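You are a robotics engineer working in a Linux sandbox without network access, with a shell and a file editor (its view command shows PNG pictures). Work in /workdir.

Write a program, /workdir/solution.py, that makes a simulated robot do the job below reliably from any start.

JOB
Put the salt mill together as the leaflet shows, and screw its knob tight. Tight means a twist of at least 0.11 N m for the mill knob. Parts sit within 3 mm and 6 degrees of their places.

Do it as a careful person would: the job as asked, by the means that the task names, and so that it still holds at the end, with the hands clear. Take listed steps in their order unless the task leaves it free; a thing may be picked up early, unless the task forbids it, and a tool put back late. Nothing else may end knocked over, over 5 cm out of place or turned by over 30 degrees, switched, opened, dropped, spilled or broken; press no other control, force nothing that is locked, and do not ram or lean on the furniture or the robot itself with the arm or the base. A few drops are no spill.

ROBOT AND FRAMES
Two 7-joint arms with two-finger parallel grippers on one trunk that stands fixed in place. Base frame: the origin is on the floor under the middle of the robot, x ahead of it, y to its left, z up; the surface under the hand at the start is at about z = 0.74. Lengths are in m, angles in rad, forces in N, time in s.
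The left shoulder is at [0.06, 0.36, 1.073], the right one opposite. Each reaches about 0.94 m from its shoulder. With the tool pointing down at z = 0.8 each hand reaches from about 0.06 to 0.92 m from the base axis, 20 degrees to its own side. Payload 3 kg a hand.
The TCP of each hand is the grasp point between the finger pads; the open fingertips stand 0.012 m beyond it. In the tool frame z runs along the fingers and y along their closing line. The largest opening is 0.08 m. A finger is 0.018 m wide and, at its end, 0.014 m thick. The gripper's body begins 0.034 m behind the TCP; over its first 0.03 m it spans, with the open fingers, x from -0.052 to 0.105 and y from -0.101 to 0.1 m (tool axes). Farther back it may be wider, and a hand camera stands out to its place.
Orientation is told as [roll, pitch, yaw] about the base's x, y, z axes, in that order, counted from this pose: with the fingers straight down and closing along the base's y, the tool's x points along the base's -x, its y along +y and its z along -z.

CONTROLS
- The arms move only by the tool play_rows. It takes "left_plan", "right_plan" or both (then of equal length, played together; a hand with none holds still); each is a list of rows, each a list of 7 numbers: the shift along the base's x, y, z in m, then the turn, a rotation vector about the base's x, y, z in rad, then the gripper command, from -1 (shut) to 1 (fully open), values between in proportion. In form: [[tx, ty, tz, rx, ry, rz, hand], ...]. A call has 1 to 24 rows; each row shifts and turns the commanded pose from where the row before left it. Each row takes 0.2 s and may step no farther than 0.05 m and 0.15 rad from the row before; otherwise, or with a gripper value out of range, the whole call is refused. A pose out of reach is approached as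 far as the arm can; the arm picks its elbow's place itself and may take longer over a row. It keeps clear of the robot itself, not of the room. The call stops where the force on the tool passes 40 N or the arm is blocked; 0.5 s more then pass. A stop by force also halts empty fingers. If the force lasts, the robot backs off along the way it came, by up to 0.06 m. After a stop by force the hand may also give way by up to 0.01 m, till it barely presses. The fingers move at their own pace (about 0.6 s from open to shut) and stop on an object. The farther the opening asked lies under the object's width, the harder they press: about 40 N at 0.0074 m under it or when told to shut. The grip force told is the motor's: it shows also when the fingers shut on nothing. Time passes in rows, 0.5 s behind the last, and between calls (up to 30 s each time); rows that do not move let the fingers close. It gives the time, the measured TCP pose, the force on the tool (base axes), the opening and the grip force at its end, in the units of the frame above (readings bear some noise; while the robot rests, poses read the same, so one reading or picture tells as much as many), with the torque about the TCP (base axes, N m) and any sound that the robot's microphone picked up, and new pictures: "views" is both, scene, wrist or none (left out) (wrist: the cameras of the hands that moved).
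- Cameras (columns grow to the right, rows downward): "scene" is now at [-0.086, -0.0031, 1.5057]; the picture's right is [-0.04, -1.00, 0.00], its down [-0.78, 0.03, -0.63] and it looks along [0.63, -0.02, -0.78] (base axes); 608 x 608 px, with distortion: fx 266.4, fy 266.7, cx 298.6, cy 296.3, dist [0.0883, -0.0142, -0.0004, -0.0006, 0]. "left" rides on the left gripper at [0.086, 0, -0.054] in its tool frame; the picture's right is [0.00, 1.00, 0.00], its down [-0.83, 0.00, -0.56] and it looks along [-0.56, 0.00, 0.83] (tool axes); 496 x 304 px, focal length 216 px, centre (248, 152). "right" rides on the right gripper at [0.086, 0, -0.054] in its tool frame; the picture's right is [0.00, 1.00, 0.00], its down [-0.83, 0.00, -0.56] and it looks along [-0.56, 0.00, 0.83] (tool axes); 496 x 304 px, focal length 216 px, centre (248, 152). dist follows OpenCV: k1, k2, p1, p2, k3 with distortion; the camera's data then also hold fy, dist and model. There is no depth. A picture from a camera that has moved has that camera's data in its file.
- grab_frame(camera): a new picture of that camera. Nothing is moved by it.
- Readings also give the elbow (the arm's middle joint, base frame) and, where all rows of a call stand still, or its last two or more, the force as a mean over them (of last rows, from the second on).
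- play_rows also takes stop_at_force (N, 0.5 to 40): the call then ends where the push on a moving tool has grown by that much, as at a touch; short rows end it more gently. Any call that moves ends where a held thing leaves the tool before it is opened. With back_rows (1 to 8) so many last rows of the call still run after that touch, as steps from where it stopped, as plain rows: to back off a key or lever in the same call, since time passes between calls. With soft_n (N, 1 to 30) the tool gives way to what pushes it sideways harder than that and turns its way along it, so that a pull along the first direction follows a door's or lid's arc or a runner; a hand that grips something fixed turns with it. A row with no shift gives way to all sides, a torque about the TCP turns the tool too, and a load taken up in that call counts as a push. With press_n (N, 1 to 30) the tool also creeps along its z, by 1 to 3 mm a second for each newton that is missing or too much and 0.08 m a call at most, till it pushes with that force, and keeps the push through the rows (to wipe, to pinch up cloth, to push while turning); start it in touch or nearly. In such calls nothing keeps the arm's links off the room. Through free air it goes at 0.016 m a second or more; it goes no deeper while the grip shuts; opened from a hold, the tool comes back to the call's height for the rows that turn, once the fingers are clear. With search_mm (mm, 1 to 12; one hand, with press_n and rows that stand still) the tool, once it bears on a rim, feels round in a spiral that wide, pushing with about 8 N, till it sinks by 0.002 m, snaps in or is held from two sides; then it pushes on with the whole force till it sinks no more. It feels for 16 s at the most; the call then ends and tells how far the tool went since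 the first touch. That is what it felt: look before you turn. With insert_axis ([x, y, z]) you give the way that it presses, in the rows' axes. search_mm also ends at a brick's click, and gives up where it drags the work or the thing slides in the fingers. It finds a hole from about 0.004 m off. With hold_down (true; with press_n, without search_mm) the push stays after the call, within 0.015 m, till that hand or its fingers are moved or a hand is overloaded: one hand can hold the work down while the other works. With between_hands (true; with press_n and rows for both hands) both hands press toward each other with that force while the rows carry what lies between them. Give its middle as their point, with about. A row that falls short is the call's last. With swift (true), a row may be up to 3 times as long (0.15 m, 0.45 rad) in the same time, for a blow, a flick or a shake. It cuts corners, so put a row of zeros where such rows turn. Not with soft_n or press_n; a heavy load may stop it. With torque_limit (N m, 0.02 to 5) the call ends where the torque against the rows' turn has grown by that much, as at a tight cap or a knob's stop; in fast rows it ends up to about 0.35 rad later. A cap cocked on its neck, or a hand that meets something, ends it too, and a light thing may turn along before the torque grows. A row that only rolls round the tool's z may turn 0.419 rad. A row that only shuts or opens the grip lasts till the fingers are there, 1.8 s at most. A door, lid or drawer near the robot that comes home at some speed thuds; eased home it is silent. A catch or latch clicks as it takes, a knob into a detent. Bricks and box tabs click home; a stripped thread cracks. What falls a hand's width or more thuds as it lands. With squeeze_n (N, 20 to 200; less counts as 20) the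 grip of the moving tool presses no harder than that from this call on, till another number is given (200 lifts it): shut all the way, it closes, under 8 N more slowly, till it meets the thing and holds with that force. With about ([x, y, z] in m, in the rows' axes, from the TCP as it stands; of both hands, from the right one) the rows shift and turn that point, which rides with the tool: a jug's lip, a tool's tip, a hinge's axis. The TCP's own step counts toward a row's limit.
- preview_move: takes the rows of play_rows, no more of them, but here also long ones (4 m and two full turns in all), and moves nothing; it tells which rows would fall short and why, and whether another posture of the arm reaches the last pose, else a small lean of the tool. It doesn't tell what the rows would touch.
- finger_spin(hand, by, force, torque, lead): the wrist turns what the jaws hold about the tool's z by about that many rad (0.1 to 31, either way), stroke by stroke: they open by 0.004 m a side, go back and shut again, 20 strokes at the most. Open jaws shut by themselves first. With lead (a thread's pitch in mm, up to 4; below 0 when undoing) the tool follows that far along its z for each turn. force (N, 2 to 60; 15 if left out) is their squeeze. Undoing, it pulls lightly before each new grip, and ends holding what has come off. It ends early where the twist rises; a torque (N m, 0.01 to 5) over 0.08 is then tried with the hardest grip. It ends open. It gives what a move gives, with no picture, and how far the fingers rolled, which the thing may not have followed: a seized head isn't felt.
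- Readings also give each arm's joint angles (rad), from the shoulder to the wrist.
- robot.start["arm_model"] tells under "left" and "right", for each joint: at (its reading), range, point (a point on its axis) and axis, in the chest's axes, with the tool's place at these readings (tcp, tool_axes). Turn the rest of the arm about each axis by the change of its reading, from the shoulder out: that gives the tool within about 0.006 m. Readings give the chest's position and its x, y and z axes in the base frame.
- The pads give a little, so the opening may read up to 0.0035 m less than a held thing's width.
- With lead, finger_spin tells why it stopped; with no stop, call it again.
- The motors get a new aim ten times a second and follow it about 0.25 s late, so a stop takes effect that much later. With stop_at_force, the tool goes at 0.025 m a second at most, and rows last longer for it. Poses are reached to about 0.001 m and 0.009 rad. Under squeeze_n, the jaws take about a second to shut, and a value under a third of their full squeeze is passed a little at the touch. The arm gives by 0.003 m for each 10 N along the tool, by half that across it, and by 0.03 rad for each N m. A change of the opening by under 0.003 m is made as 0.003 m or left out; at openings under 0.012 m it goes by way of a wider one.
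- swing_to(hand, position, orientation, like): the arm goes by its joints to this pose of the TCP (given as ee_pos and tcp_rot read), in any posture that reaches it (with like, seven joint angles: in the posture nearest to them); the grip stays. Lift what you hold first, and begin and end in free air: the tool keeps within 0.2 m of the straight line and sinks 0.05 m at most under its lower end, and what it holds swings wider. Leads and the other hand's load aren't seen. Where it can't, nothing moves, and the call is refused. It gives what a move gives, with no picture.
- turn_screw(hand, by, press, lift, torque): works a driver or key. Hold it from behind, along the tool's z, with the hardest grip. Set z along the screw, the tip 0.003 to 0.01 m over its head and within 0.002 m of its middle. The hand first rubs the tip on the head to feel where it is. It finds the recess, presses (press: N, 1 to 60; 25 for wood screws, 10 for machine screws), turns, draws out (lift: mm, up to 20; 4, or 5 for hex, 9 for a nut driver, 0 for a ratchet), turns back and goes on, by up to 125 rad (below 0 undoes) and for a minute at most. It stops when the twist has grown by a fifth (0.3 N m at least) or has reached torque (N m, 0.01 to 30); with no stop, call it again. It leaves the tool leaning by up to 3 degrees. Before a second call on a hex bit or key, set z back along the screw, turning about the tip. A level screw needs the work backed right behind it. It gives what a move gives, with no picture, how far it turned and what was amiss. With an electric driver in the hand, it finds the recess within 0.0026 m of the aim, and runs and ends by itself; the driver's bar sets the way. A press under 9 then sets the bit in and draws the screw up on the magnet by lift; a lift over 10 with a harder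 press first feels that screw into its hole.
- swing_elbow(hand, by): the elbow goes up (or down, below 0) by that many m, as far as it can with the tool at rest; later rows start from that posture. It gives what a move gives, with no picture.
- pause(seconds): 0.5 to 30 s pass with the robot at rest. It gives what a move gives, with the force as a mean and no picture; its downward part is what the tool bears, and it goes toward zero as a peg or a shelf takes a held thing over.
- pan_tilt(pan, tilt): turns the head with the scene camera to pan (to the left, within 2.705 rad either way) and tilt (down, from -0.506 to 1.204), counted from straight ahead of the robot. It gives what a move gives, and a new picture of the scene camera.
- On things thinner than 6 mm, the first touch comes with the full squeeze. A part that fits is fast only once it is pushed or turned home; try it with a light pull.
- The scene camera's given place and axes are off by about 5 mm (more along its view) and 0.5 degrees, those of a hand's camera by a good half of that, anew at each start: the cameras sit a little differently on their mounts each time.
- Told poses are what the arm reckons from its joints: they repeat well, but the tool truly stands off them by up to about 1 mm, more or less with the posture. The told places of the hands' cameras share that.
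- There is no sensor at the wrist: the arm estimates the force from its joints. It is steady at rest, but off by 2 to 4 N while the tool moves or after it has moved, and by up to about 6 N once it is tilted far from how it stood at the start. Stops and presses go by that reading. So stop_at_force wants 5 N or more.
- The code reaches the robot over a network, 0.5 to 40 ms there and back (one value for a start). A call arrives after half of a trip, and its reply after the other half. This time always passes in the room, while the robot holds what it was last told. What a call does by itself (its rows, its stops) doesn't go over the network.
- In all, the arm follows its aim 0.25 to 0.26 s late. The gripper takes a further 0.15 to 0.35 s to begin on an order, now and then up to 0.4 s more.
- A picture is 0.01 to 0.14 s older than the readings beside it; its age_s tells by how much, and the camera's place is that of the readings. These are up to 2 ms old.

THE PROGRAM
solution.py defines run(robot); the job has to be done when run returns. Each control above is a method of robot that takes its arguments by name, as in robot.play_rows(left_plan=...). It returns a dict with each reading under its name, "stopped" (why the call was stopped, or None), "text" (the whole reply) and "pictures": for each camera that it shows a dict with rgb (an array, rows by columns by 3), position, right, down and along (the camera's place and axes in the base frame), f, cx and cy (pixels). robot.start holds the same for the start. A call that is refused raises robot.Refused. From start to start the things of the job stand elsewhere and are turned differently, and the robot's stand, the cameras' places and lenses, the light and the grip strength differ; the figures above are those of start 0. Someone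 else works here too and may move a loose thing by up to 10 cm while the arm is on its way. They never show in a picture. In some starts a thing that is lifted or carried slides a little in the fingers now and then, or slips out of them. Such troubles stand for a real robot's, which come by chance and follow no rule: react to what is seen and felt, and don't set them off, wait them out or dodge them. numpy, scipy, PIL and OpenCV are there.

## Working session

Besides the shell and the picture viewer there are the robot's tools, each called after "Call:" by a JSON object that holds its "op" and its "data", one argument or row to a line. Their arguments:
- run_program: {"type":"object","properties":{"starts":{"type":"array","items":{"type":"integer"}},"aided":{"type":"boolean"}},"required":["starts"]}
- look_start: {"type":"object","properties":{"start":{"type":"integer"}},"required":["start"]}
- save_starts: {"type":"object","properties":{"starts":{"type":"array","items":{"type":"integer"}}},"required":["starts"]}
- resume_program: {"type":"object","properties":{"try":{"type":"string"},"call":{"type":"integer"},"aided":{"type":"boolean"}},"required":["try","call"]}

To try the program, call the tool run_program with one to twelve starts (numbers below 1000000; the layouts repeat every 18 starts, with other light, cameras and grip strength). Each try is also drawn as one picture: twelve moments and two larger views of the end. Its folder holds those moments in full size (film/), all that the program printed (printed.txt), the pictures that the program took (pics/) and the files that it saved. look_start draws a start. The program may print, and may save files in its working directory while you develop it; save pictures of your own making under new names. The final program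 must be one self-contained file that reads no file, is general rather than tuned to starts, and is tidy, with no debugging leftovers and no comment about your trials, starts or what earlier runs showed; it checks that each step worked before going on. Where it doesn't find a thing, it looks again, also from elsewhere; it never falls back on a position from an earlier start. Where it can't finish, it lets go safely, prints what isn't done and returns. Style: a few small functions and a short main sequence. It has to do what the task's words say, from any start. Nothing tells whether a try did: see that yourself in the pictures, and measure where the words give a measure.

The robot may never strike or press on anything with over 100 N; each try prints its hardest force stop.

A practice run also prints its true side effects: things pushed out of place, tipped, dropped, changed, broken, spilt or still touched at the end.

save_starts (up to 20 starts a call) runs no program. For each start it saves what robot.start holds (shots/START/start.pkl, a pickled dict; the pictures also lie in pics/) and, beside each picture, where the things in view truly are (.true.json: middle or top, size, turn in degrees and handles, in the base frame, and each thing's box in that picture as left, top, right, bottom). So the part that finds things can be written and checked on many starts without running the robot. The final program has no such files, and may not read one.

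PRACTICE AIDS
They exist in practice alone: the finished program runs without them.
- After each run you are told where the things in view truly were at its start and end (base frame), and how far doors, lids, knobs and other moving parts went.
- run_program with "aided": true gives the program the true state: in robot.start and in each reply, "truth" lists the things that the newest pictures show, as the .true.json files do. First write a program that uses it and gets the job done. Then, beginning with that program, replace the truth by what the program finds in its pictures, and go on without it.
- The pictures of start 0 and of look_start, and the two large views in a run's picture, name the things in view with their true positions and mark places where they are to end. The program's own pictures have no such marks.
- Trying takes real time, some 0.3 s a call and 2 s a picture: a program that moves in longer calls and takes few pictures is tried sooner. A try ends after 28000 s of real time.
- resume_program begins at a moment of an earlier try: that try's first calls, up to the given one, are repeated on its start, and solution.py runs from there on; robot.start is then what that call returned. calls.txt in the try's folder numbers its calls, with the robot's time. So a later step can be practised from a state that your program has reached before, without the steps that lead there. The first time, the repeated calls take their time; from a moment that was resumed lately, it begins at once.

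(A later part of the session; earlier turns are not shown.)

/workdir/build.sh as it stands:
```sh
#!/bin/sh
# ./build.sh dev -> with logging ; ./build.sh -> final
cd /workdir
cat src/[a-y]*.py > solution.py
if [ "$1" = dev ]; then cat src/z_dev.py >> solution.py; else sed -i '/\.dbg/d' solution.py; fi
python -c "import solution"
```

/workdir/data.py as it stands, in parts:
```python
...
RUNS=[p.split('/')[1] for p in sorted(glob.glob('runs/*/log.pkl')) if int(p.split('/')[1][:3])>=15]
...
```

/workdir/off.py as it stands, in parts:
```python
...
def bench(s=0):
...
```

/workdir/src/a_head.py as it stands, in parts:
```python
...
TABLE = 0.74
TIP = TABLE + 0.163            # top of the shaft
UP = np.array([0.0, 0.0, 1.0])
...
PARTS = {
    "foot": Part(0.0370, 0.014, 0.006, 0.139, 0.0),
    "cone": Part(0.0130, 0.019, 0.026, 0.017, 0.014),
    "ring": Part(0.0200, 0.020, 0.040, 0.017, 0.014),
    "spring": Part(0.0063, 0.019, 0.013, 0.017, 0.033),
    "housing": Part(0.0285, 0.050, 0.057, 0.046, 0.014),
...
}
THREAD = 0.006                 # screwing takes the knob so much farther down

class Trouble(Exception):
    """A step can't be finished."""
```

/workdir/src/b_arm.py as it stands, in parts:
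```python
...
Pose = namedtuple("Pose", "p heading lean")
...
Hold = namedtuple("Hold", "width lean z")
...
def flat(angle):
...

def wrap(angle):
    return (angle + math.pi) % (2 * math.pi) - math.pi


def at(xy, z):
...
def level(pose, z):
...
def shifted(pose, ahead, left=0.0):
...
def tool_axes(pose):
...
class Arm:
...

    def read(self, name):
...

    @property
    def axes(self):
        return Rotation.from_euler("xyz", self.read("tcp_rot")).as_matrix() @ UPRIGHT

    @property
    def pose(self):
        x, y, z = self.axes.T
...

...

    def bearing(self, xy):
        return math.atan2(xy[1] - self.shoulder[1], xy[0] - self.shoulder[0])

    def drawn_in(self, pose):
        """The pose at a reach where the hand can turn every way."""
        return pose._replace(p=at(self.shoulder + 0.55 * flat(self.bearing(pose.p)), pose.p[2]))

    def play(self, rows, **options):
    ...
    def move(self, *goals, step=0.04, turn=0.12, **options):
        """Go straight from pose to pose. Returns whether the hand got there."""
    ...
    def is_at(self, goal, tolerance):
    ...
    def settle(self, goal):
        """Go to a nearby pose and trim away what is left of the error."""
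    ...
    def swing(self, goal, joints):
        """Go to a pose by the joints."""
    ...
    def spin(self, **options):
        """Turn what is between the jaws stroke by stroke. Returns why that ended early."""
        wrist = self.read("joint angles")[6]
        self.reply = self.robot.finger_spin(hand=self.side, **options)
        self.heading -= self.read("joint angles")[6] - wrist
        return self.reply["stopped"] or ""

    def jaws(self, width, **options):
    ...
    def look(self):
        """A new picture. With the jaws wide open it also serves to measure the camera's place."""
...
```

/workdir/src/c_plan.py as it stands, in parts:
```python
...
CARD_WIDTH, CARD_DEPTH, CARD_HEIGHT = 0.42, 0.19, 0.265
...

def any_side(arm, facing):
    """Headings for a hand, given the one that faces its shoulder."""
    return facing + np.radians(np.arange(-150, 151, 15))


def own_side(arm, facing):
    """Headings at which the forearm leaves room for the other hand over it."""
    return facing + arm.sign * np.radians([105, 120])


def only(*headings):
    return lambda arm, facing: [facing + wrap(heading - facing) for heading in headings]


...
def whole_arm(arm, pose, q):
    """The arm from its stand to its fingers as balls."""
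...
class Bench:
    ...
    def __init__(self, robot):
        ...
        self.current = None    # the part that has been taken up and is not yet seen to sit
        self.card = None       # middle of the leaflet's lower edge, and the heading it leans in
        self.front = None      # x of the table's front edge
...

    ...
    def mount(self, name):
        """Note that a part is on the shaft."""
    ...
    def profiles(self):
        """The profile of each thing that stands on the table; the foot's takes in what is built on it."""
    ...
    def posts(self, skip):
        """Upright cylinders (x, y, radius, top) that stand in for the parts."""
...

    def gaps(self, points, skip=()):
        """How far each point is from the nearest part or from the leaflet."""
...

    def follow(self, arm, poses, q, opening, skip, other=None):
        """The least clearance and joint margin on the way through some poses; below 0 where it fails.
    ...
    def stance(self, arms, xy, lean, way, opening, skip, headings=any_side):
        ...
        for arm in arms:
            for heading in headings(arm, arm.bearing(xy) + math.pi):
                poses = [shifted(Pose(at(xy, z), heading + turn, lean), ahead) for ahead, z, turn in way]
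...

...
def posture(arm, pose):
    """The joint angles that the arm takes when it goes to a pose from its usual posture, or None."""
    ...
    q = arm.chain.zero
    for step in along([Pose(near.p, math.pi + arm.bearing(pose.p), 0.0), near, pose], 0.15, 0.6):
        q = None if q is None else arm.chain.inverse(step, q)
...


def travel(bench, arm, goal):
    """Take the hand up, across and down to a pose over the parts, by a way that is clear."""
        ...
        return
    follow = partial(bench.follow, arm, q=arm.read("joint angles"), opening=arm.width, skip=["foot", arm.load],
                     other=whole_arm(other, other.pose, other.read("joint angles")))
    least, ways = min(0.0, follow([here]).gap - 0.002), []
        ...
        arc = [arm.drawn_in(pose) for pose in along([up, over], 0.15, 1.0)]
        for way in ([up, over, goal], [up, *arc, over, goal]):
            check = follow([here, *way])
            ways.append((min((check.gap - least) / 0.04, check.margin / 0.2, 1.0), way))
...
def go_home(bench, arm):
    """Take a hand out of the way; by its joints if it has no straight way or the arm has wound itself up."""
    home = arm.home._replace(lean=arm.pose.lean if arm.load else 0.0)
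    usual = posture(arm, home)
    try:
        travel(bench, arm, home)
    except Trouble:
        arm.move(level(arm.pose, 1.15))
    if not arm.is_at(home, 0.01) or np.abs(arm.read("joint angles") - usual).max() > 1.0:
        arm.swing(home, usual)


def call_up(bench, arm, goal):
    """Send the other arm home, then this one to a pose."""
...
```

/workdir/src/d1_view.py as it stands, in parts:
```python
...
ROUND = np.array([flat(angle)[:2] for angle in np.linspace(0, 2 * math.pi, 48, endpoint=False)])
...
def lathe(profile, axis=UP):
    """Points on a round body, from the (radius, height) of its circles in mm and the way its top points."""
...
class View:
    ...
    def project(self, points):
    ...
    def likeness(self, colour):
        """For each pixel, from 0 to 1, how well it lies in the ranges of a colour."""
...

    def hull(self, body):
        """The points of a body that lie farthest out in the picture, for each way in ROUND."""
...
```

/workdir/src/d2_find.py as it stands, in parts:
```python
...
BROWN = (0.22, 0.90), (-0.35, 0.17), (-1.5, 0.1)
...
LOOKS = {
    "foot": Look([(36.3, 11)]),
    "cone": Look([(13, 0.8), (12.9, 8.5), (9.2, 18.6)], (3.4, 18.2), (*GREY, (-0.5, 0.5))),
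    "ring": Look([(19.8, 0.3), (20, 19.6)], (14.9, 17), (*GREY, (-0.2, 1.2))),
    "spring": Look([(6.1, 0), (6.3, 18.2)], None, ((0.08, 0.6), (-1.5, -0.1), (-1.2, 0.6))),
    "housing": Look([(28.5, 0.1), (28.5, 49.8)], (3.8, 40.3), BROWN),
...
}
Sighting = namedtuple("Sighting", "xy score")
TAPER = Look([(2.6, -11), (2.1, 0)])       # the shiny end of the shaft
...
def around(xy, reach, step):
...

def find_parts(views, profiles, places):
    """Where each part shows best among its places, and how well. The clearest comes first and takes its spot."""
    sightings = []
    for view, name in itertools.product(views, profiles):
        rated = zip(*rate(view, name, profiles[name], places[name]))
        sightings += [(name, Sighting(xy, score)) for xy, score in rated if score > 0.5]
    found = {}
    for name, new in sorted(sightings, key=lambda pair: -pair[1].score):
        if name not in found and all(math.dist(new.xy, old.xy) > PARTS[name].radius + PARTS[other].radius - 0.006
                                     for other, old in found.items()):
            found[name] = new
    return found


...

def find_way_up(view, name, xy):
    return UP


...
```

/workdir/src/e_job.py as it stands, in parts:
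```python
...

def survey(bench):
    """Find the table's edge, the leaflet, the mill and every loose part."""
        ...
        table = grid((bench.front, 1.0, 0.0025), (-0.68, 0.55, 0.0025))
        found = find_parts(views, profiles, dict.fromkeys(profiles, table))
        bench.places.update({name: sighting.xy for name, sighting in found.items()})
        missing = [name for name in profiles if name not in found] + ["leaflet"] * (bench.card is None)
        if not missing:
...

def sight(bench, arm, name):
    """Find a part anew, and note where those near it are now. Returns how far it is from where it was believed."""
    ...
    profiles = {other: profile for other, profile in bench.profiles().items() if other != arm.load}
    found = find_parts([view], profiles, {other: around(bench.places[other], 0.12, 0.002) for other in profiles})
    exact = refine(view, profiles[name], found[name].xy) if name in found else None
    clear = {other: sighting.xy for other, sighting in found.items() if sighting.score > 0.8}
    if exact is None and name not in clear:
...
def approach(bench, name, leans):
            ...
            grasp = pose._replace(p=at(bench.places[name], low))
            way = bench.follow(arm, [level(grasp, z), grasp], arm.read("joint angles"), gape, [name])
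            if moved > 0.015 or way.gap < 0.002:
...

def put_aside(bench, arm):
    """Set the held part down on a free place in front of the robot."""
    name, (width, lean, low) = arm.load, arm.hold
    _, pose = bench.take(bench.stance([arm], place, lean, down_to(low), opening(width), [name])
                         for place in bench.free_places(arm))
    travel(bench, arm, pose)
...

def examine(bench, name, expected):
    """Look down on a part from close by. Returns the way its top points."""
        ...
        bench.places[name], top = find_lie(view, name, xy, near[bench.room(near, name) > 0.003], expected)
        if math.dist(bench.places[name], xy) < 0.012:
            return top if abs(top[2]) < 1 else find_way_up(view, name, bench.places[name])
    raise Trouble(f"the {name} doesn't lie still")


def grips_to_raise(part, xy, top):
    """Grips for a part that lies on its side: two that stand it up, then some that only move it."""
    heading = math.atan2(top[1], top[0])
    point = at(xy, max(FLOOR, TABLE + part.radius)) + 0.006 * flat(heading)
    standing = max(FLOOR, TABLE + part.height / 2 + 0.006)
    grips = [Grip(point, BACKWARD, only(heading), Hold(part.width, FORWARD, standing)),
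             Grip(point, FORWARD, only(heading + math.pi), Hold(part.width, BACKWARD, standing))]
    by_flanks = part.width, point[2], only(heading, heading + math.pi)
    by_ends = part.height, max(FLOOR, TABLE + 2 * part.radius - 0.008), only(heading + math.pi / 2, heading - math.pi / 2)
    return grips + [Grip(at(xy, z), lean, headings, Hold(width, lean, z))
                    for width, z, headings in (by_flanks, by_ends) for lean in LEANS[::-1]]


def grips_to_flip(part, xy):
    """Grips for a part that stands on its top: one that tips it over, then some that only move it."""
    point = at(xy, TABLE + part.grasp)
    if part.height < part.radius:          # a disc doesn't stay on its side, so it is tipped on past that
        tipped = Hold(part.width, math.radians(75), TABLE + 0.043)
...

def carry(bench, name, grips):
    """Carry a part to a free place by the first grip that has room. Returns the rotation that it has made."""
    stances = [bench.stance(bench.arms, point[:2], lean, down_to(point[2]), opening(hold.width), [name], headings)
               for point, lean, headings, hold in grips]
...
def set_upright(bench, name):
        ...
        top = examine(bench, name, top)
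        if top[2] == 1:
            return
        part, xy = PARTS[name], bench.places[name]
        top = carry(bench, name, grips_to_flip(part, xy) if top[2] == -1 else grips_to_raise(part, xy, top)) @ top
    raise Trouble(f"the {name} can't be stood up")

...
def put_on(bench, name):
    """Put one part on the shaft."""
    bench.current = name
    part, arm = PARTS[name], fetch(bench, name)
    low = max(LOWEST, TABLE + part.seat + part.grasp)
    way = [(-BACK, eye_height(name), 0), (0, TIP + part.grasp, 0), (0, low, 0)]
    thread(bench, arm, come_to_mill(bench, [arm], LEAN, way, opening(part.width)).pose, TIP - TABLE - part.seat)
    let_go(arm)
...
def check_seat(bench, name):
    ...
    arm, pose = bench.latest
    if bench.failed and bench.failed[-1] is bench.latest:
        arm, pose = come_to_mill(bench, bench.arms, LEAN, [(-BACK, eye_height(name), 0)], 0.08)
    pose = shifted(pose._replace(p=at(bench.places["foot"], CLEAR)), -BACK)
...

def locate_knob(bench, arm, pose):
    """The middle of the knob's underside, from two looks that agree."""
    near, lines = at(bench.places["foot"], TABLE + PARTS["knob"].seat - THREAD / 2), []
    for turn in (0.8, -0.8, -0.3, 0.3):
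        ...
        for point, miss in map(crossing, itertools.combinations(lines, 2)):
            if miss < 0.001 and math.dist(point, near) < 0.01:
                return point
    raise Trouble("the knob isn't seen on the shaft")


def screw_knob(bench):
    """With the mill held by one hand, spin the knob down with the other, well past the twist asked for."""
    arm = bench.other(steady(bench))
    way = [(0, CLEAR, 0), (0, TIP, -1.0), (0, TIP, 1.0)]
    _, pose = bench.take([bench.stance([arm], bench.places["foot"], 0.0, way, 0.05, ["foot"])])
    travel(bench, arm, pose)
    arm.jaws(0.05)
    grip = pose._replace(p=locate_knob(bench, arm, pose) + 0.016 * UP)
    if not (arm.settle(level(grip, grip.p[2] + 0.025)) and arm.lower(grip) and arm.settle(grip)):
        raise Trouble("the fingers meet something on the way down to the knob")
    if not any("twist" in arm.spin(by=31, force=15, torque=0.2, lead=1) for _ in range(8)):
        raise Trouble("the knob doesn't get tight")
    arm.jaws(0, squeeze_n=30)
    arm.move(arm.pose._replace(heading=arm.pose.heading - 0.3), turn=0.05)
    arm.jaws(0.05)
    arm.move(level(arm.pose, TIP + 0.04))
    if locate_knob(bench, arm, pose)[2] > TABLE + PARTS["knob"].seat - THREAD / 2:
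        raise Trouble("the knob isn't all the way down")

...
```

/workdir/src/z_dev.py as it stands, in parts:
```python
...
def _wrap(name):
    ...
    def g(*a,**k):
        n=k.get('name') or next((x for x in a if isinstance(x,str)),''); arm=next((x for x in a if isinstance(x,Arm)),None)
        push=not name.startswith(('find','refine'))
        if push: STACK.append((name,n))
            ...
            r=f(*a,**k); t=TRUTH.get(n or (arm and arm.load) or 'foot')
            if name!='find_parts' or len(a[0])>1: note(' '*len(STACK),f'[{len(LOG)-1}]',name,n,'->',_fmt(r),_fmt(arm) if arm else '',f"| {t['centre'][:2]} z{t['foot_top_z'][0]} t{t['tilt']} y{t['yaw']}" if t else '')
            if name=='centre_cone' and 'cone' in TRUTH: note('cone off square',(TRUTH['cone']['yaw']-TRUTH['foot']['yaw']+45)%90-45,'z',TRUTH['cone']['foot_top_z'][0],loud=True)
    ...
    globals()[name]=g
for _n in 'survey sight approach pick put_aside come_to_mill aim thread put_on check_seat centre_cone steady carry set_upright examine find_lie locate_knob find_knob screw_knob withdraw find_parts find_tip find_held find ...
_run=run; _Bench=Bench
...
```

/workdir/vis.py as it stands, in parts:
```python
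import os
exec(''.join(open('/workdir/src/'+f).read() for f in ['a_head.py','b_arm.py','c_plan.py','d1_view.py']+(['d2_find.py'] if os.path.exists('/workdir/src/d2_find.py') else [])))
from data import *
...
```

View /tmp/a.png

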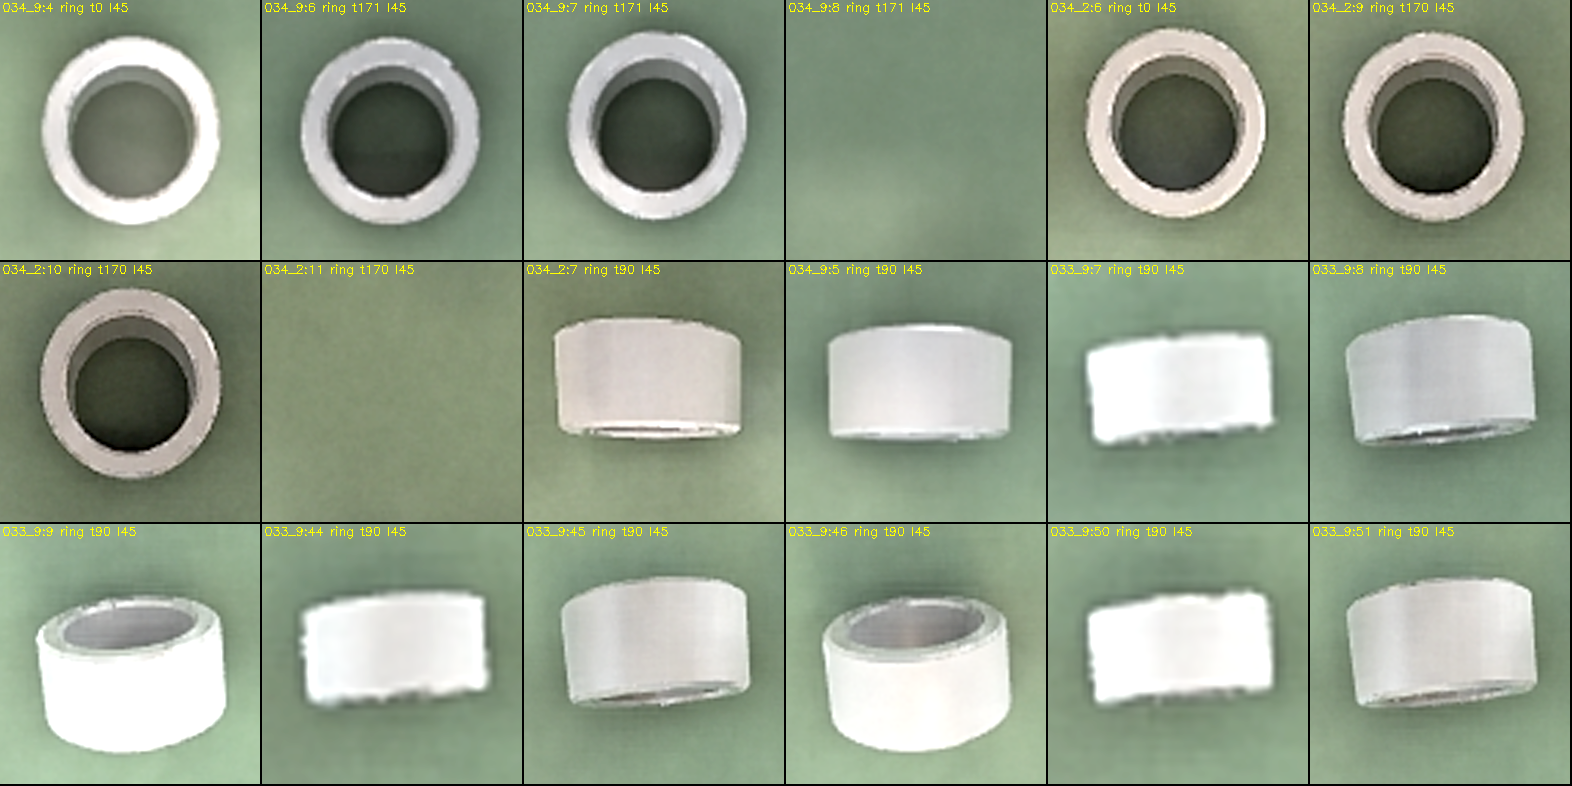

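```bash
cd /workdir; python t_inv2.py 7 220 034_9:9,12,13 034_2:12,14 034_9:24,25,26,27,29,30,31,32,34,35,36,37,38,39 033_9:41,42,43 033_3:38,39,17,18 035_110:55,61
```

```text
(no output)
```

View /tmp/a.png

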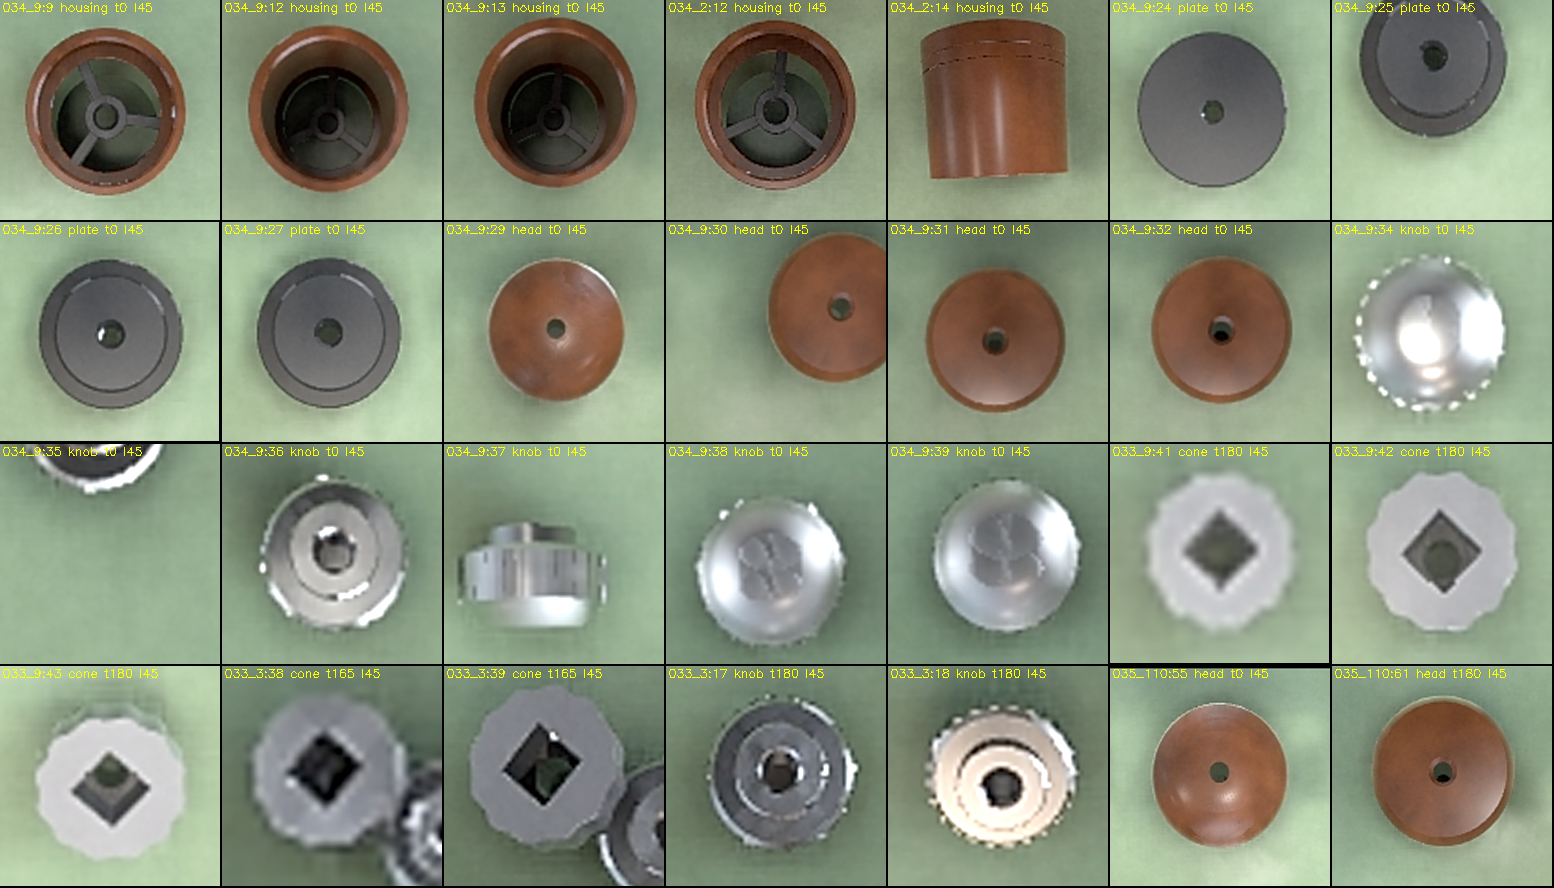

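```bash
cd /workdir && cp -r src src_v2
python - <<'EOF'
from sub import sub
sub('src/b_arm.py',
('''        self.heading -= self.read("joint angles")[6] - wrist
''','''        self.heading += self.sign * (self.read("joint angles")[6] - wrist)
'''),
('''    def bearing(self, xy):
        return math.atan2(xy[1] - self.shoulder[1], xy[0] - self.shoulder[0])

    def drawn_in(self, pose):
        """The pose at a reach where the hand can turn every way."""
        return pose._replace(p=at(self.shoulder + 0.55 * flat(self.bearing(pose.p)), pose.p[2]))
''','''    def facing(self, xy):
        """The heading at which a hand at a place faces its shoulder."""
        return bearing(xy[:2] - self.shoulder[:2]) + math.pi

    def drawn_in(self, pose):
        """The pose at a reach where the hand can turn every way."""
        return pose._replace(p=at(self.shoulder - 0.55 * flat(self.facing(pose.p)), pose.p[2]))
'''),
('''def wrap(angle):''','''def bearing(way):
    return math.atan2(way[1], way[0])


def wrap(angle):'''),
('''    @property
    def width(self):''','''    @property
    def joints(self):
        return self.read("joint angles")

    @property
    def width(self):'''),
('''        wrist = self.read("joint angles")[6]
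''','''        wrist = self.joints[6]
'''),
('''(self.read("joint angles")[6] - wrist)''','''(self.joints[6] - wrist)'''))
sub('src/c_plan.py',
('''def any_side(arm, facing):
    """Headings for a hand, given the one that faces its shoulder."""
    return facing + np.radians(np.arange(-150, 151, 15))


def own_side(arm, facing):
    """Headings at which the forearm leaves room for the other hand over it."""
    return facing + arm.sign * np.radians([105, 120])


def only(*headings):
    return lambda arm, facing: [facing + wrap(heading - facing) for heading in headings]
''','''def any_side(arm, xy):
    """The headings that a hand can take at a place."""
    return arm.facing(xy) + np.radians(np.arange(-150, 151, 15))


def own_side(arm, xy):
    """Headings at which the forearm leaves room for the other hand over it."""
    return arm.facing(xy) + arm.sign * np.radians([105, 120])


def only(*headings):
    return lambda arm, xy: [arm.facing(xy) + wrap(heading - arm.facing(xy)) for heading in headings]
'''),
('headings(arm, arm.bearing(xy) + math.pi)','headings(arm, xy)'),
('math.pi + arm.bearing(pose.p), 0.0)','arm.facing(pose.p), 0.0)'),
('''        self.card = None ''','''        self.unsure = set()    # parts that may have toppled
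        self.card = None '''),
('''q=arm.read("joint angles"), opening=arm.width, skip=["foot", arm.load],
                     other=whole_arm(other, other.pose, other.read("joint angles")))''','''q=arm.joints, opening=arm.width, skip=["foot", arm.load],
                     other=whole_arm(other, other.pose, other.joints))'''),
('''        for way in ([up, over, goal], [up, *arc, over, goal]):
''','''        for via in ([], arc, [pose._replace(lean=0.3) for pose in arc]):
            way = [up, *via, over, goal]
'''),
('''    home = arm.home._replace(lean=arm.pose.lean if arm.load else 0.0)
    usual = posture(arm, home)
    try:
        travel(bench, arm, home)
    except Trouble:
        arm.move(level(arm.pose, 1.15))
    if not arm.is_at(home, 0.01) or np.abs(arm.read("joint angles") - usual).max() > 1.0:
        arm.swing(home, usual)
''','''    usual = posture(arm, arm.home)
    try:
        travel(bench, arm, arm.home)
    except Trouble:
        arm.move(level(arm.pose, 1.15))
    if not arm.is_at(arm.home, 0.01) or np.abs(arm.joints - usual).max() > 1.0:
        arm.swing(arm.home, usual)
'''))
sub('src/d2_find.py',
('''def find_parts(views, profiles, places):
    """Where each part shows best among its places, and how well. The clearest comes first and takes its spot."""
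    sightings = []
    for view, name in itertools.product(views, profiles):
        rated = zip(*rate(view, name, profiles[name], places[name]))
        sightings += [(name, Sighting(xy, score)) for xy, score in rated if score > 0.5]
    found = {}
    for name, new in sorted(sightings, key=lambda pair: -pair[1].score):
        if name not in found and all(math.dist(new.xy, old.xy) > PARTS[name].radius + PARTS[other].radius - 0.006
                                     for other, old in found.items()):
            found[name] = new
    return found
''','''def upright_sightings(views, profiles, places):
    """All sightings of some parts standing on one of their places."""
    return [Sighting(name, xy, score) for view, name in itertools.product(views, profiles)
            for xy, score in zip(*rate(view, name, profiles[name], places[name])) if score > 0.5]


def stray_sightings(views, name, places):
    """Sightings of a part that may lie anyhow: a patch of its colour with bare table round it, in two views."""
    part, scores = PARTS[name], []
    inner, outer = 0.7 * min(part.radius, part.height / 2), math.hypot(part.radius, part.height / 2) + 0.005
    middles = circles(places, TABLE + min(part.radius, part.height), 0, 1)
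    for view in views:
        ways = ROUND[::3] @ view.axes[:2]
        within = view.at(view.likeness(LOOKS[name].colour), middles + inner * ways).mean(axis=1)
        scores.append(np.nan_to_num(within * (1 - view.at(view.solid, middles + outer * ways)).mean(axis=1)))
    rated = zip(places, np.sort(scores, axis=0)[-2])
    return [Sighting(name, xy, CLEARLY * score) for xy, score in rated if score > 0.4]


def choose(sightings):
    """The best sighting of each part. The clearest comes first and takes its spot."""
    found = {}
    for new in sorted(sightings, key=lambda sighting: -sighting.score):
        if new.name not in found and all(math.dist(new.xy, old.xy) + 0.006 > PARTS[new.name].radius + PARTS[name].radius
                                         for name, old in found.items()):
            found[new.name] = new
    return found
'''),
('Sighting = namedtuple("Sighting", "xy score")','''PLAIN = "ring", "spring", "barrel"         # these are the same either way up
Sighting = namedtuple("Sighting", "name xy score")
CLEARLY = 0.8                              # the score of a part that is plainly seen to stand'''),
('''def find_way_up(view, name, xy):
    return UP
''','''def is_upside_down(above, aslant, name, xy):
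    """Whether a part stands on its top, from two views of it."""
    part, profile = PARTS[name], LOOKS[name].profile
    on_top = lambda image, radius: above.at(image, circles(xy[None], TABLE + part.height, radius, 24))
    if name == "housing":      # then the deep wall of its bore shows
        return on_top(above.likeness(BROWN), 0.0175).mean() > 0.3
    if name == "knob":         # then its hole shows
        return np.median(on_top(above.colour[..., 2], 0.005)) - on_top(above.colour[..., 2], 0.001).mean() > 0.45
    misses = []                # the others then are widest at another height, so that the views disagree
    for shape in (profile, [(radius, 1e3 * part.height - z) for radius, z in profile]):
        places = [refine(view, shape, xy) for view in (above, aslant)]
        misses.append(math.inf if any(place is None for place in places) else math.dist(*places))
    if min(misses) > 0.002:
        raise Trouble(f"it isn't made out which way up the {name} is")
    return misses[1] < misses[0]
'''))
sub('src/e_job.py',
('''        found = find_parts(views, profiles, dict.fromkeys(profiles, table))
        bench.places.update({name: sighting.xy for name, sighting in found.items()})
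''','''        sightings = upright_sightings(views, profiles, dict.fromkeys(profiles, table))
        clear = [name for name, sighting in choose(sightings).items() if sighting.score > CLEARLY]
        unclear = profiles.keys() - {"foot", *clear}
        found = choose(sum((stray_sightings(views, name, table[::3]) for name in unclear), sightings))
        bench.places.update({name: sighting.xy for name, sighting in found.items()})
        bench.unsure |= unclear | {bench.current}
'''),
('''    found = find_parts([view], profiles, {other: around(bench.places[other], 0.12, 0.002) for other in profiles})
''','''    places = {other: around(bench.places[other], 0.12, 0.002) for other in profiles}
    found = choose(upright_sightings([view], profiles, places))
'''),
('sighting.score > 0.8}','sighting.score > CLEARLY}'),
('arm.read("joint angles"), gape','arm.joints, gape'),
('''def put_aside(bench, arm):''','''def put_aside(bench, arm, headings=any_side):'''),
('''down_to(low), opening(width), [name])
''','''down_to(low), opening(width), [name], headings)
'''),
('''        if math.dist(bench.places[name], xy) < 0.012:
            return top if abs(top[2]) < 1 else find_way_up(view, name, bench.places[name])
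''','''        if math.dist(bench.places[name], xy) < 0.012:
            if abs(top[2]) < 1:
                return top
            turned = name not in PLAIN and is_upside_down(view, look_aslant(bench, arm), name, bench.places[name])
            return -UP if turned else UP
'''),
('''def examine(bench, name, expected):''','''def look_aslant(bench, arm):
    """A picture from a little to whichever side has more room."""
    here = arm.pose
    ways = [(min(bench.follow(arm, [here, pose], arm.joints, 0.08, [])), pose)
            for pose in (shifted(here, 0, 0.11), shifted(here, 0, -0.11))]
    room, pose = max(ways, key=lambda pair: pair[0])
    if room < 0.004 or not arm.move(pose):
        raise Trouble("there is no room to look from the side")
    view = arm.look()
    arm.move(here)
    return view


def examine(bench, name, expected):'''),
('''def grips_to_raise(part, xy, top):
    """Grips for a part that lies on its side: two that stand it up, then some that only move it."""
    heading = math.atan2(top[1], top[0])
    point = at(xy, max(FLOOR, TABLE + part.radius)) + 0.006 * flat(heading)
    standing = max(FLOOR, TABLE + part.height / 2 + 0.006)
    grips = [Grip(point, BACKWARD, only(heading), Hold(part.width, FORWARD, standing)),
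             Grip(point, FORWARD, only(heading + math.pi), Hold(part.width, BACKWARD, standing))]
    by_flanks = part.width, point[2], only(heading, heading + math.pi)
    by_ends = part.height, max(FLOOR, TABLE + 2 * part.radius - 0.008), only(heading + math.pi / 2, heading - math.pi / 2)
    return grips + [Grip(at(xy, z), lean, headings, Hold(width, lean, z))
                    for width, z, headings in (by_flanks, by_ends) for lean in LEANS[::-1]]


def grips_to_flip(part, xy):
    """Grips for a part that stands on its top: one that tips it over, then some that only move it."""
    point = at(xy, TABLE + part.grasp)
''','''def grips_to_raise(name, xy, top):
    """Grips for a part that lies on its side: some that stand it up, then some that only move it."""
    part, way, grips = PARTS[name], bearing(top), []
    lying, standing = (max(FLOOR, TABLE + z) for z in (part.radius, part.height / 2 + 0.006))
    for heading in [way] + [way + math.pi] * (name in PLAIN):
        point = at(xy, lying) + 0.006 * flat(heading)
        grips += [Grip(point, BACKWARD, only(heading), Hold(part.width, FORWARD, standing)),
                  Grip(point, FORWARD, only(heading + math.pi), Hold(part.width, BACKWARD, standing))]
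    by_flanks = part.width, lying, only(way, way + math.pi)
    by_ends = part.height, max(FLOOR, TABLE + 2 * part.radius - 0.008), only(way + math.pi / 2, way - math.pi / 2)
    return grips + [Grip(at(xy, z), lean, headings, Hold(width, lean, z))
                    for width, z, headings in (by_flanks, by_ends) for lean in LEANS[::-1]]


def grips_to_flip(name, xy):
    """Grips for a part that stands on its top: one that tips it over, then some that only move it."""
    part = PARTS[name]
    point = at(xy, TABLE + part.grasp)
'''),
('''def carry(bench, name, grips):
    """Carry a part to a free place by the first grip that has room. Returns the rotation that it has made."""
''','''def carry(bench, name, top, grips):
    """Carry a part to a free place by the first grip that has room, and don't lay it with its top to the mill,
    where no hand could tip it. Returns the way its top then points."""
'''),
('''    put_aside(bench, arm)
    return arm.axes @ tool_axes(pose).T
''','''    held = top @ tool_axes(pose)

    def pointing_off(arm, xy):
        away = flat(bearing(xy - bench.places["foot"]))
        return [heading for heading in any_side(arm, xy)
                if tool_axes(Pose(xy, heading, grip.hold.lean)) @ held @ away > -0.25]

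    put_aside(bench, arm, pointing_off)
    bench.failed += [bench.latest] * (grip.lean == grip.hold.lean)
    return arm.axes @ held
'''),
('''        if top[2] == 1:
            return
        part, xy = PARTS[name], bench.places[name]
        top = carry(bench, name, grips_to_flip(part, xy) if top[2] == -1 else grips_to_raise(part, xy, top)) @ top
''','''        if top[2] == 1:
            return
        xy = bench.places[name]
        top = carry(bench, name, top, grips_to_flip(name, xy) if top[2] == -1 else grips_to_raise(name, xy, top))
'''),
('''    bench.current = name
    part, arm = PARTS[name], fetch(bench, name)
''','''    bench.current = name
    if name in bench.unsure:
        set_upright(bench, name)
    part, arm = PARTS[name], fetch(bench, name)
'''),
('''    if bench.failed and bench.failed[-1] is bench.latest:
''','''    if math.dist(arm.pose.p[:2], bench.places["foot"]) > 0.03:
'''),
('''def locate_knob(bench, arm, pose):
    """The middle of the knob's underside, from two looks that agree."""
''','''def locate_knob(bench, arm, pose):
    """The pose over the middle of the knob, from two looks that agree."""
'''),
('''            if miss < 0.001 and math.dist(point, near) < 0.01:
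                return point
    raise Trouble("the knob isn't seen on the shaft")
''','''            if miss < 0.001 and math.dist(point, near) < 0.01:
                return pose._replace(p=at(point, arm.pose.p[2]))
    raise Trouble("the knob isn't seen on the shaft")


def feel_knob(arm, over):
    """Touch the knob's top with shut fingers. Returns how far it has yet to be screwed down."""
    screwed_down = TABLE + PARTS["knob"].seat - THREAD + PARTS["knob"].height + FINGERTIP
    arm.move(over)
    arm.jaws(0)
    arm.settle(level(over, screwed_down + THREAD + 0.004))
    untouched = arm.move(level(over, screwed_down - 0.006), step=0.001, stop_at_force=6)
    left = arm.pose.p[2] - screwed_down
    arm.move(over)
    arm.jaws(0.05)
    if untouched:
        raise Trouble("the knob isn't felt on the shaft")
    return left
'''),
('''    grip = pose._replace(p=locate_knob(bench, arm, pose) + 0.016 * UP)
''','''    over = locate_knob(bench, arm, pose)
    grip = level(over, TABLE + PARTS["knob"].seat - THREAD + feel_knob(arm, over) + 0.016)
'''),
('''    arm.move(level(arm.pose, TIP + 0.04))
    if locate_knob(bench, arm, pose)[2] > TABLE + PARTS["knob"].seat - THREAD / 2:
''','''    arm.move(level(arm.pose, over.p[2]))
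    if feel_knob(arm, over._replace(heading=arm.pose.heading)) > THREAD / 2:
'''))
sub('src/a_head.py',('THREAD = 0.006 ','FINGERTIP = 0.012              # the fingers reach so far beyond the TCP\nTHREAD = 0.006 '))
sub('src/z_dev.py',("if name!='find_parts' or len(a[0])>1: note(","if name!='choose' or STACK[-1][0]=='survey': note("),
("push=not name.startswith(('find','refine'))","push=not name.startswith(('find','refine','choose','is_up'))"),
("withdraw find_parts","feel_knob look_aslant is_upside_down withdraw choose"))
EOF
grep -n 'read("joint' src/*.py; ./build.sh dev
cat > t_stray.py <<'EOF'
from vis import *
import sys,time
for r in RUNS:
  if len(sys.argv)>1 and not any(r.startswith(a) for a in sys.argv[1:]): continue
  L=run(r); i=0
  while i<len(L):
    if L[i]['tag']!='survey': i+=1; continue
    j=i
    while j<len(L) and L[j]['tag']=='survey' and j-i<10: j+=1
    if j-i not in (4,10): j=i+4
    S=L[i:j]; T=S[-1]['truth']
    if i>0 and T and len(S)>=4:
        V=[view(l) for l in S]; table=grid((find_front(V),1.0,0.0025),(-0.68,0.55,0.0025)); foot=np.array(T['foot']['centre'][:2])
        built=[n for n in PARTS if n!='foot' and n in T and math.dist(T[n]['centre'][:2],foot)<.01]
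        prof={n:LOOKS[n].profile for n in PARTS if n not in built}; prof['foot']=prof['foot']+[(a,z+1e3*PARTS[n].seat) for n in built for a,z in LOOKS[n].profile if a>20]
        s=upright_sightings(V,prof,dict.fromkeys(prof,table)); f=choose(s); clear=[x for x in f.values() if x.score>CLEARLY]; out=[]
        for n in PARTS:
            if n=='foot' or n in [x.name for x in clear] or n not in T: continue
            t0=time.time(); g=choose(stray_sightings(V,n,table[::3])+clear).get(n)
            out.append(f"{n}{'(built)' if n in built else ' t%d'%T[n]['tilt']} up {'%.2f/%d'%(f[n].score,1e3*math.dist(f[n].xy,T[n]['centre'][:2])) if n in f else '-'} blob {'%.2f/%d'%(g.score/CLEARLY,1e3*math.dist(g.xy,T[n]['centre'][:2])) if g else '-'}")
        print(r,i,j-i,'|',' | '.join(o for o in out if not o.endswith('(built) up - blob -')),'| clear but tilted:',[(x.name,round(x.score,2)) for x in clear if x.name in T and T[x.name]['tilt']>20],flush=True)
    i=j
EOF
timeout 550 python t_stray.py 025 031 033 035_start110
```

```text
src/b_arm.py:123:        return self.read("joint angles")
025_start13 14 4 | cone(built) up - blob 0.54/481 | clear but tilted: []
025_start14 12 10 | cone(built) up - blob 0.56/302 | clear but tilted: []
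025_start14 69 4 | cone(built) up - blob 0.51/302 | ring(built) up - blob 0.55/302 | knob(built) up - blob 0.53/300 | clear but tilted: []
025_start16 26 10 | cone(built) up - blob 0.57/425 | ring(built) up - blob 0.58/419 | housing t90 up - blob 0.62/22 | clear but tilted: []
025_start16 36 10 | cone(built) up - blob 0.56/425 | ring(built) up - blob 0.61/419 | housing t90 up - blob 0.62/22 | clear but tilted: []
025_start16 46 4 | cone(built) up - blob 0.51/427 | ring(built) up - blob 0.56/422 | housing t90 up - blob 0.56/17 | clear but tilted: []
025_start17 26 4 | cone(built) up - blob 0.54/476 | ring(built) up - blob 0.56/472 | clear but tilted: []
025_start8 20 4 | cone(built) up - blob 0.54/438 | ring(built) up - blob 0.56/436 | clear but tilted: []
025_start8 32 4 | cone(built) up - blob 0.54/438 | ring(built) up - blob 0.56/436 | clear but tilted: []
031_start14 13 4 | cone(built) up - blob 0.50/541 | clear but tilted: []
031_start14 56 10 | cone(built) up - blob 0.79/536 | ring(built) up - blob 0.76/528 | housing(built) up - blob 0.70/62 | plate(built) up - blob 0.62/390 | head(built) up - blob 0.60/86 | knob t90 up 0.57/1 blob 0.80/4 | clear but tilted: []
031_start14 66 4 | cone(built) up - blob 0.50/306 | ring(built) up - blob 0.57/301 | housing(built) up - blob 0.42/59 | head(built) up - blob 0.43/75 | knob t90 up - blob 0.52/406 | clear but tilted: []
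031_start14 70 4 | cone(built) up - blob 0.64/536 | ring(built) up - blob 0.62/535 | head(built) up - blob 0.42/572 | knob t90 up 0.55/1 blob 0.71/4 | clear but tilted: []
031_start14 75 10 | cone(built) up - blob 0.76/536 | ring(built) up - blob 0.62/297 | housing(built) up - blob 0.69/62 | plate(built) up - blob 0.62/626 | head(built) up - blob 0.60/86 | knob t90 up 0.59/1 blob 0.77/4 | clear but tilted: []
031_start14 85 4 | cone(built) up - blob 0.67/538 | ring(built) up - blob 0.56/536 | knob t90 up 0.58/1 blob 0.70/4 | clear but tilted: []
031_start17 62 10 | cone(built) up - blob 0.57/376 | ring(built) up - blob 0.62/473 | head(built) up - blob 0.48/85 | knob(built) up - blob 0.57/376 | clear but tilted: []
033_start3 25 10 | cone t113 up 0.71/148 blob 1.00/143 | housing t90 up - blob 1.00/3 | barrel t90 up 0.71/7 blob 0.65/17 | clear but tilted: [('knob', np.float32(0.9)), ('ring', np.float32(0.86)), ('spring', np.float32(0.86))]
033_start9 22 10 | cone t90 up - blob 0.92/73 | ring t90 up 0.77/4 blob 0.99/4 | housing t90 up - blob 0.99/240 | barrel t90 up 0.72/8 blob 0.70/6 | clear but tilted: [('spring', np.float32(0.94)), ('knob', np.float32(0.84))]
035_start110 8 4 |  | clear but tilted: []
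035_start110 50 4 | cone(built) up - blob 0.55/378 | ring(built) up - blob 0.60/374 | clear but tilted: []
035_start110 56 4 | cone(built) up - blob 0.58/374 | ring(built) up - blob 0.60/374 | clear but tilted: [('head', np.float32(0.98))]
035_start110 77 10 | cone(built) up - blob 0.59/374 | ring(built) up - blob 0.59/374 | plate(built) up - blob 0.44/245 | head(built) up - blob 0.52/81 | knob(built) up - blob 0.60/373 | clear but tilted: []
035_start110 93 10 | cone(built) up - blob 0.57/374 | ring(built) up - blob 0.61/374 | plate(built) up - blob 0.47/190 | head(built) up - blob 0.50/81 | knob(built) up - blob 0.57/373 | clear but tilted: []
035_start110 108 10 | cone(built) up - blob 0.56/374 | ring(built) up - blob 0.61/374 | plate(built) up - blob 0.53/246 | head(built) up - blob 0.50/81 | knob(built) up - blob 0.57/374 | clear but tilted: []
035_start110 123 10 | cone(built) up - blob 0.57/375 | ring(built) up - blob 0.61/374 | plate(built) up - blob 0.45/245 | head(built) up - blob 0.52/79 | knob(built) up - blob 0.58/373 | clear but tilted: []
035_start110 139 10 | cone(built) up - blob 0.57/374 | ring(built) up - blob 0.61/374 | plate(built) up - blob 0.48/176 | head(built) up - blob 0.50/79 | knob(built) up - blob 0.57/373 | clear but tilted: []
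```

```bash
cd /workdir && python - <<'EOF'
from sub import sub
sub('src/d1_view.py',
('''    def hull(self, body):''','''    def uncovered(self, bodies):
        """For each pixel, 0 where one of some convex bodies shows, and else 1."""
        mask = np.ones_like(self.solid)
        for body in bodies:
            cv2.fillConvexPoly(mask, cv2.convexHull(self.project(body).astype(np.int32)), 0)
        return cv2.erode(mask, np.ones((5, 5)))

    def hull(self, body):'''))
sub('src/c_plan.py',
('''    def gaps(self, points, skip=()):''','''    def bodies(self, skip):
        """The parts and the leaflet as convex bodies, each given by points."""
        bodies = [at((x, y), TABLE) + lathe([(1e3 * radius, 0), (1e3 * radius, 1e3 * (top - TABLE))])
                  for x, y, radius, top in self.posts(skip)]
        corners = [(back, side * CARD_WIDTH / 2, z) for side in (1, -1)
                   for back, z in ((0, 0), (CARD_DEPTH, 0), (CARD_DEPTH, CARD_HEIGHT))]
        return bodies + [at(self.card, TABLE) + Rotation.from_euler("z", self.card[2]).apply(corners)]

    def gaps(self, points, skip=()):'''))
sub('src/d2_find.py',
('''def stray_sightings(views, name, places):
    """Sightings of a part that may lie anyhow: a patch of its colour with bare table round it, in two views."""''',
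'''def stray_sightings(views, name, places, known):
    """Sightings of a part that may lie anyhow: in two views a patch of its colour,
    outside the known bodies and with bare table round it."""'''),
('''        ways = ROUND[::3] @ view.axes[:2]
        within = view.at(view.likeness(LOOKS[name].colour), middles + inner * ways).mean(axis=1)
''','''        ways, like = ROUND[::3] @ view.axes[:2], view.likeness(LOOKS[name].colour) * view.uncovered(known)
        within = view.at(like, middles + inner * ways).mean(axis=1)
'''))
s=open('src/e_job.py').read()
a=s.index('def survey(bench):'); b=s.index('def sight(')
s=s[:a]+'''def find_parts(bench, views):
    """Note where the parts are in some views, and which of them have moved. Returns those that aren't found."""
    profiles, before = bench.profiles(), dict(bench.places)
    table = grid((bench.front, 1.0, 0.0025), (-0.68, 0.55, 0.0025))
    sightings = upright_sightings(views, profiles, dict.fromkeys(profiles, table))
    bench.places = {name: seen.xy for name, seen in choose(sightings).items() if seen.score > CLEARLY or name == "foot"}
    for name in profiles.keys() - {"foot", *bench.places}:
        sightings += stray_sightings(views, name, table[::3], bench.bodies(()))
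    found = {name: seen.xy for name, seen in choose(sightings).items()}
    bench.places = before | found
    bench.unsure |= {name for name in before if math.dist(before[name], bench.places[name]) > 0.008}
    return [name for name in profiles if name not in found]


def survey(bench):
    """Find the table's edge, the leaflet, the mill and every loose part."""
    bench.built = [name for name in bench.built if name != bench.current]
    bench.unsure.add(bench.current)
    views = []
    for spots in SURVEY:
        for arm, (x, y) in itertools.product(bench.arms, spots):
            call_up(bench, arm, Pose(np.array([x, y * arm.sign - 0.09, 1.1]), math.pi + arm.sign * math.pi / 2, 0.6))
            arm.jaws(0.08)
            views.append(arm.look())
        bench.card, bench.front = find_card(views), find_front(views)
        missing = ["leaflet"] if bench.card is None else find_parts(bench, views)
        if not missing:
            return
    if missing != [bench.current]:
        raise Trouble(f"not seen on the table: {', '.join(missing)}")
    bench.mount(bench.current)             # so it may be on the shaft, which its step goes on to check


'''+s[b:]
open('src/e_job.py','w').write(s)
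sub('src/z_dev.py',("if name!='choose' or STACK[-1][0]=='survey': note(","if name!='choose' or STACK[-1][0]=='survey': note("))
EOF
./build.sh dev
cat > t_stray.py <<'EOF'
from vis import *
exec(open('/workdir/off.py').read())
import sys,time
from multiprocessing import Pool
B=bench(0)
def one(r):
  L=run(r); i=0; res=[]
  while i<len(L):
    if L[i]['tag']!='survey': i+=1; continue
    j=i
    while j<len(L) and L[j]['tag']=='survey' and j-i<10: j+=1
    if j-i not in (4,10): j=i+4
    S=L[i:j]; T=S[-1]['truth']
    if i>0 and T and len(S)>=4:
        V=[view(l) for l in S]; table=grid((find_front(V),1.0,0.0025),(-0.68,0.55,0.0025)); foot=np.array(T['foot']['centre'][:2])
        B.built=built=[n for n in PARTS if n!='foot' and n in T and math.dist(T[n]['centre'][:2],foot)<.01]; prof=B.profiles(); B.card=find_card(V)
        s=upright_sightings(V,prof,dict.fromkeys(prof,table)); f=choose(s); clear=[x for x in f.values() if x.score>CLEARLY]; out=[]; B.places={x.name:x.xy for x in clear}
        for n in PARTS:
            if n=='foot' or n in [x.name for x in clear] or n not in T: continue
            t0=time.time(); g=choose(stray_sightings(V,n,table[::3],B.bodies(()))+clear).get(n)
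            out.append(f"{n}{'(built)' if n in built else ' t%d'%T[n]['tilt']} up {'%.2f/%d'%(f[n].score,1e3*math.dist(f[n].xy,T[n]['centre'][:2])) if n in f else '-'} blob {'%.2f/%d %s'%(g.score/CLEARLY,1e3*math.dist(g.xy,T[n]['centre'][:2]),g.xy.round(2)) if g else '-'}")
        res.append(f"{r} {i} {j-i} card {B.card.round(2)} | "+' | '.join(o for o in out if not o.endswith('(built) up - blob -')))
    i=j
  return res
for res in Pool(4).map(one,[r for r in RUNS if any(r.startswith(a) for a in sys.argv[1:])]): print('\n'.join(res))
EOF
nproc; timeout 570 python t_stray.py 025 031 033 035_start110
```

```text
2multiprocessing.pool.RemoteTraceback: 
"""
Traceback (most recent call last):
  File "/workdir/t_stray.py", line 7, in one
    L=run(r); i=0; res=[]
  File "<string>", line 1279, in run
  File "<string>", line 305, in __init__
  File "<string>", line 140, in __init__
AttributeError: 'str' object has no attribute 'start'
"""

The above exception was the direct cause of the following exception:

Traceback (most recent call last):
  File "/workdir/t_stray.py", line 25, in <module>
    for res in Pool(4).map(one,[r for r in RUNS if any(r.startswith(a) for a in sys.argv[1:])]): print('\n'.join(res))
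               ~~~~~~~~~~~^^^^^^^^^^^^^^^^^^^^^^^^^^^^^^^^^^^^^^^^^^^^^^^^^^^^^^^^^^^^^^^^^^^^^
AttributeError: 'str' object has no attribute 'start'
```

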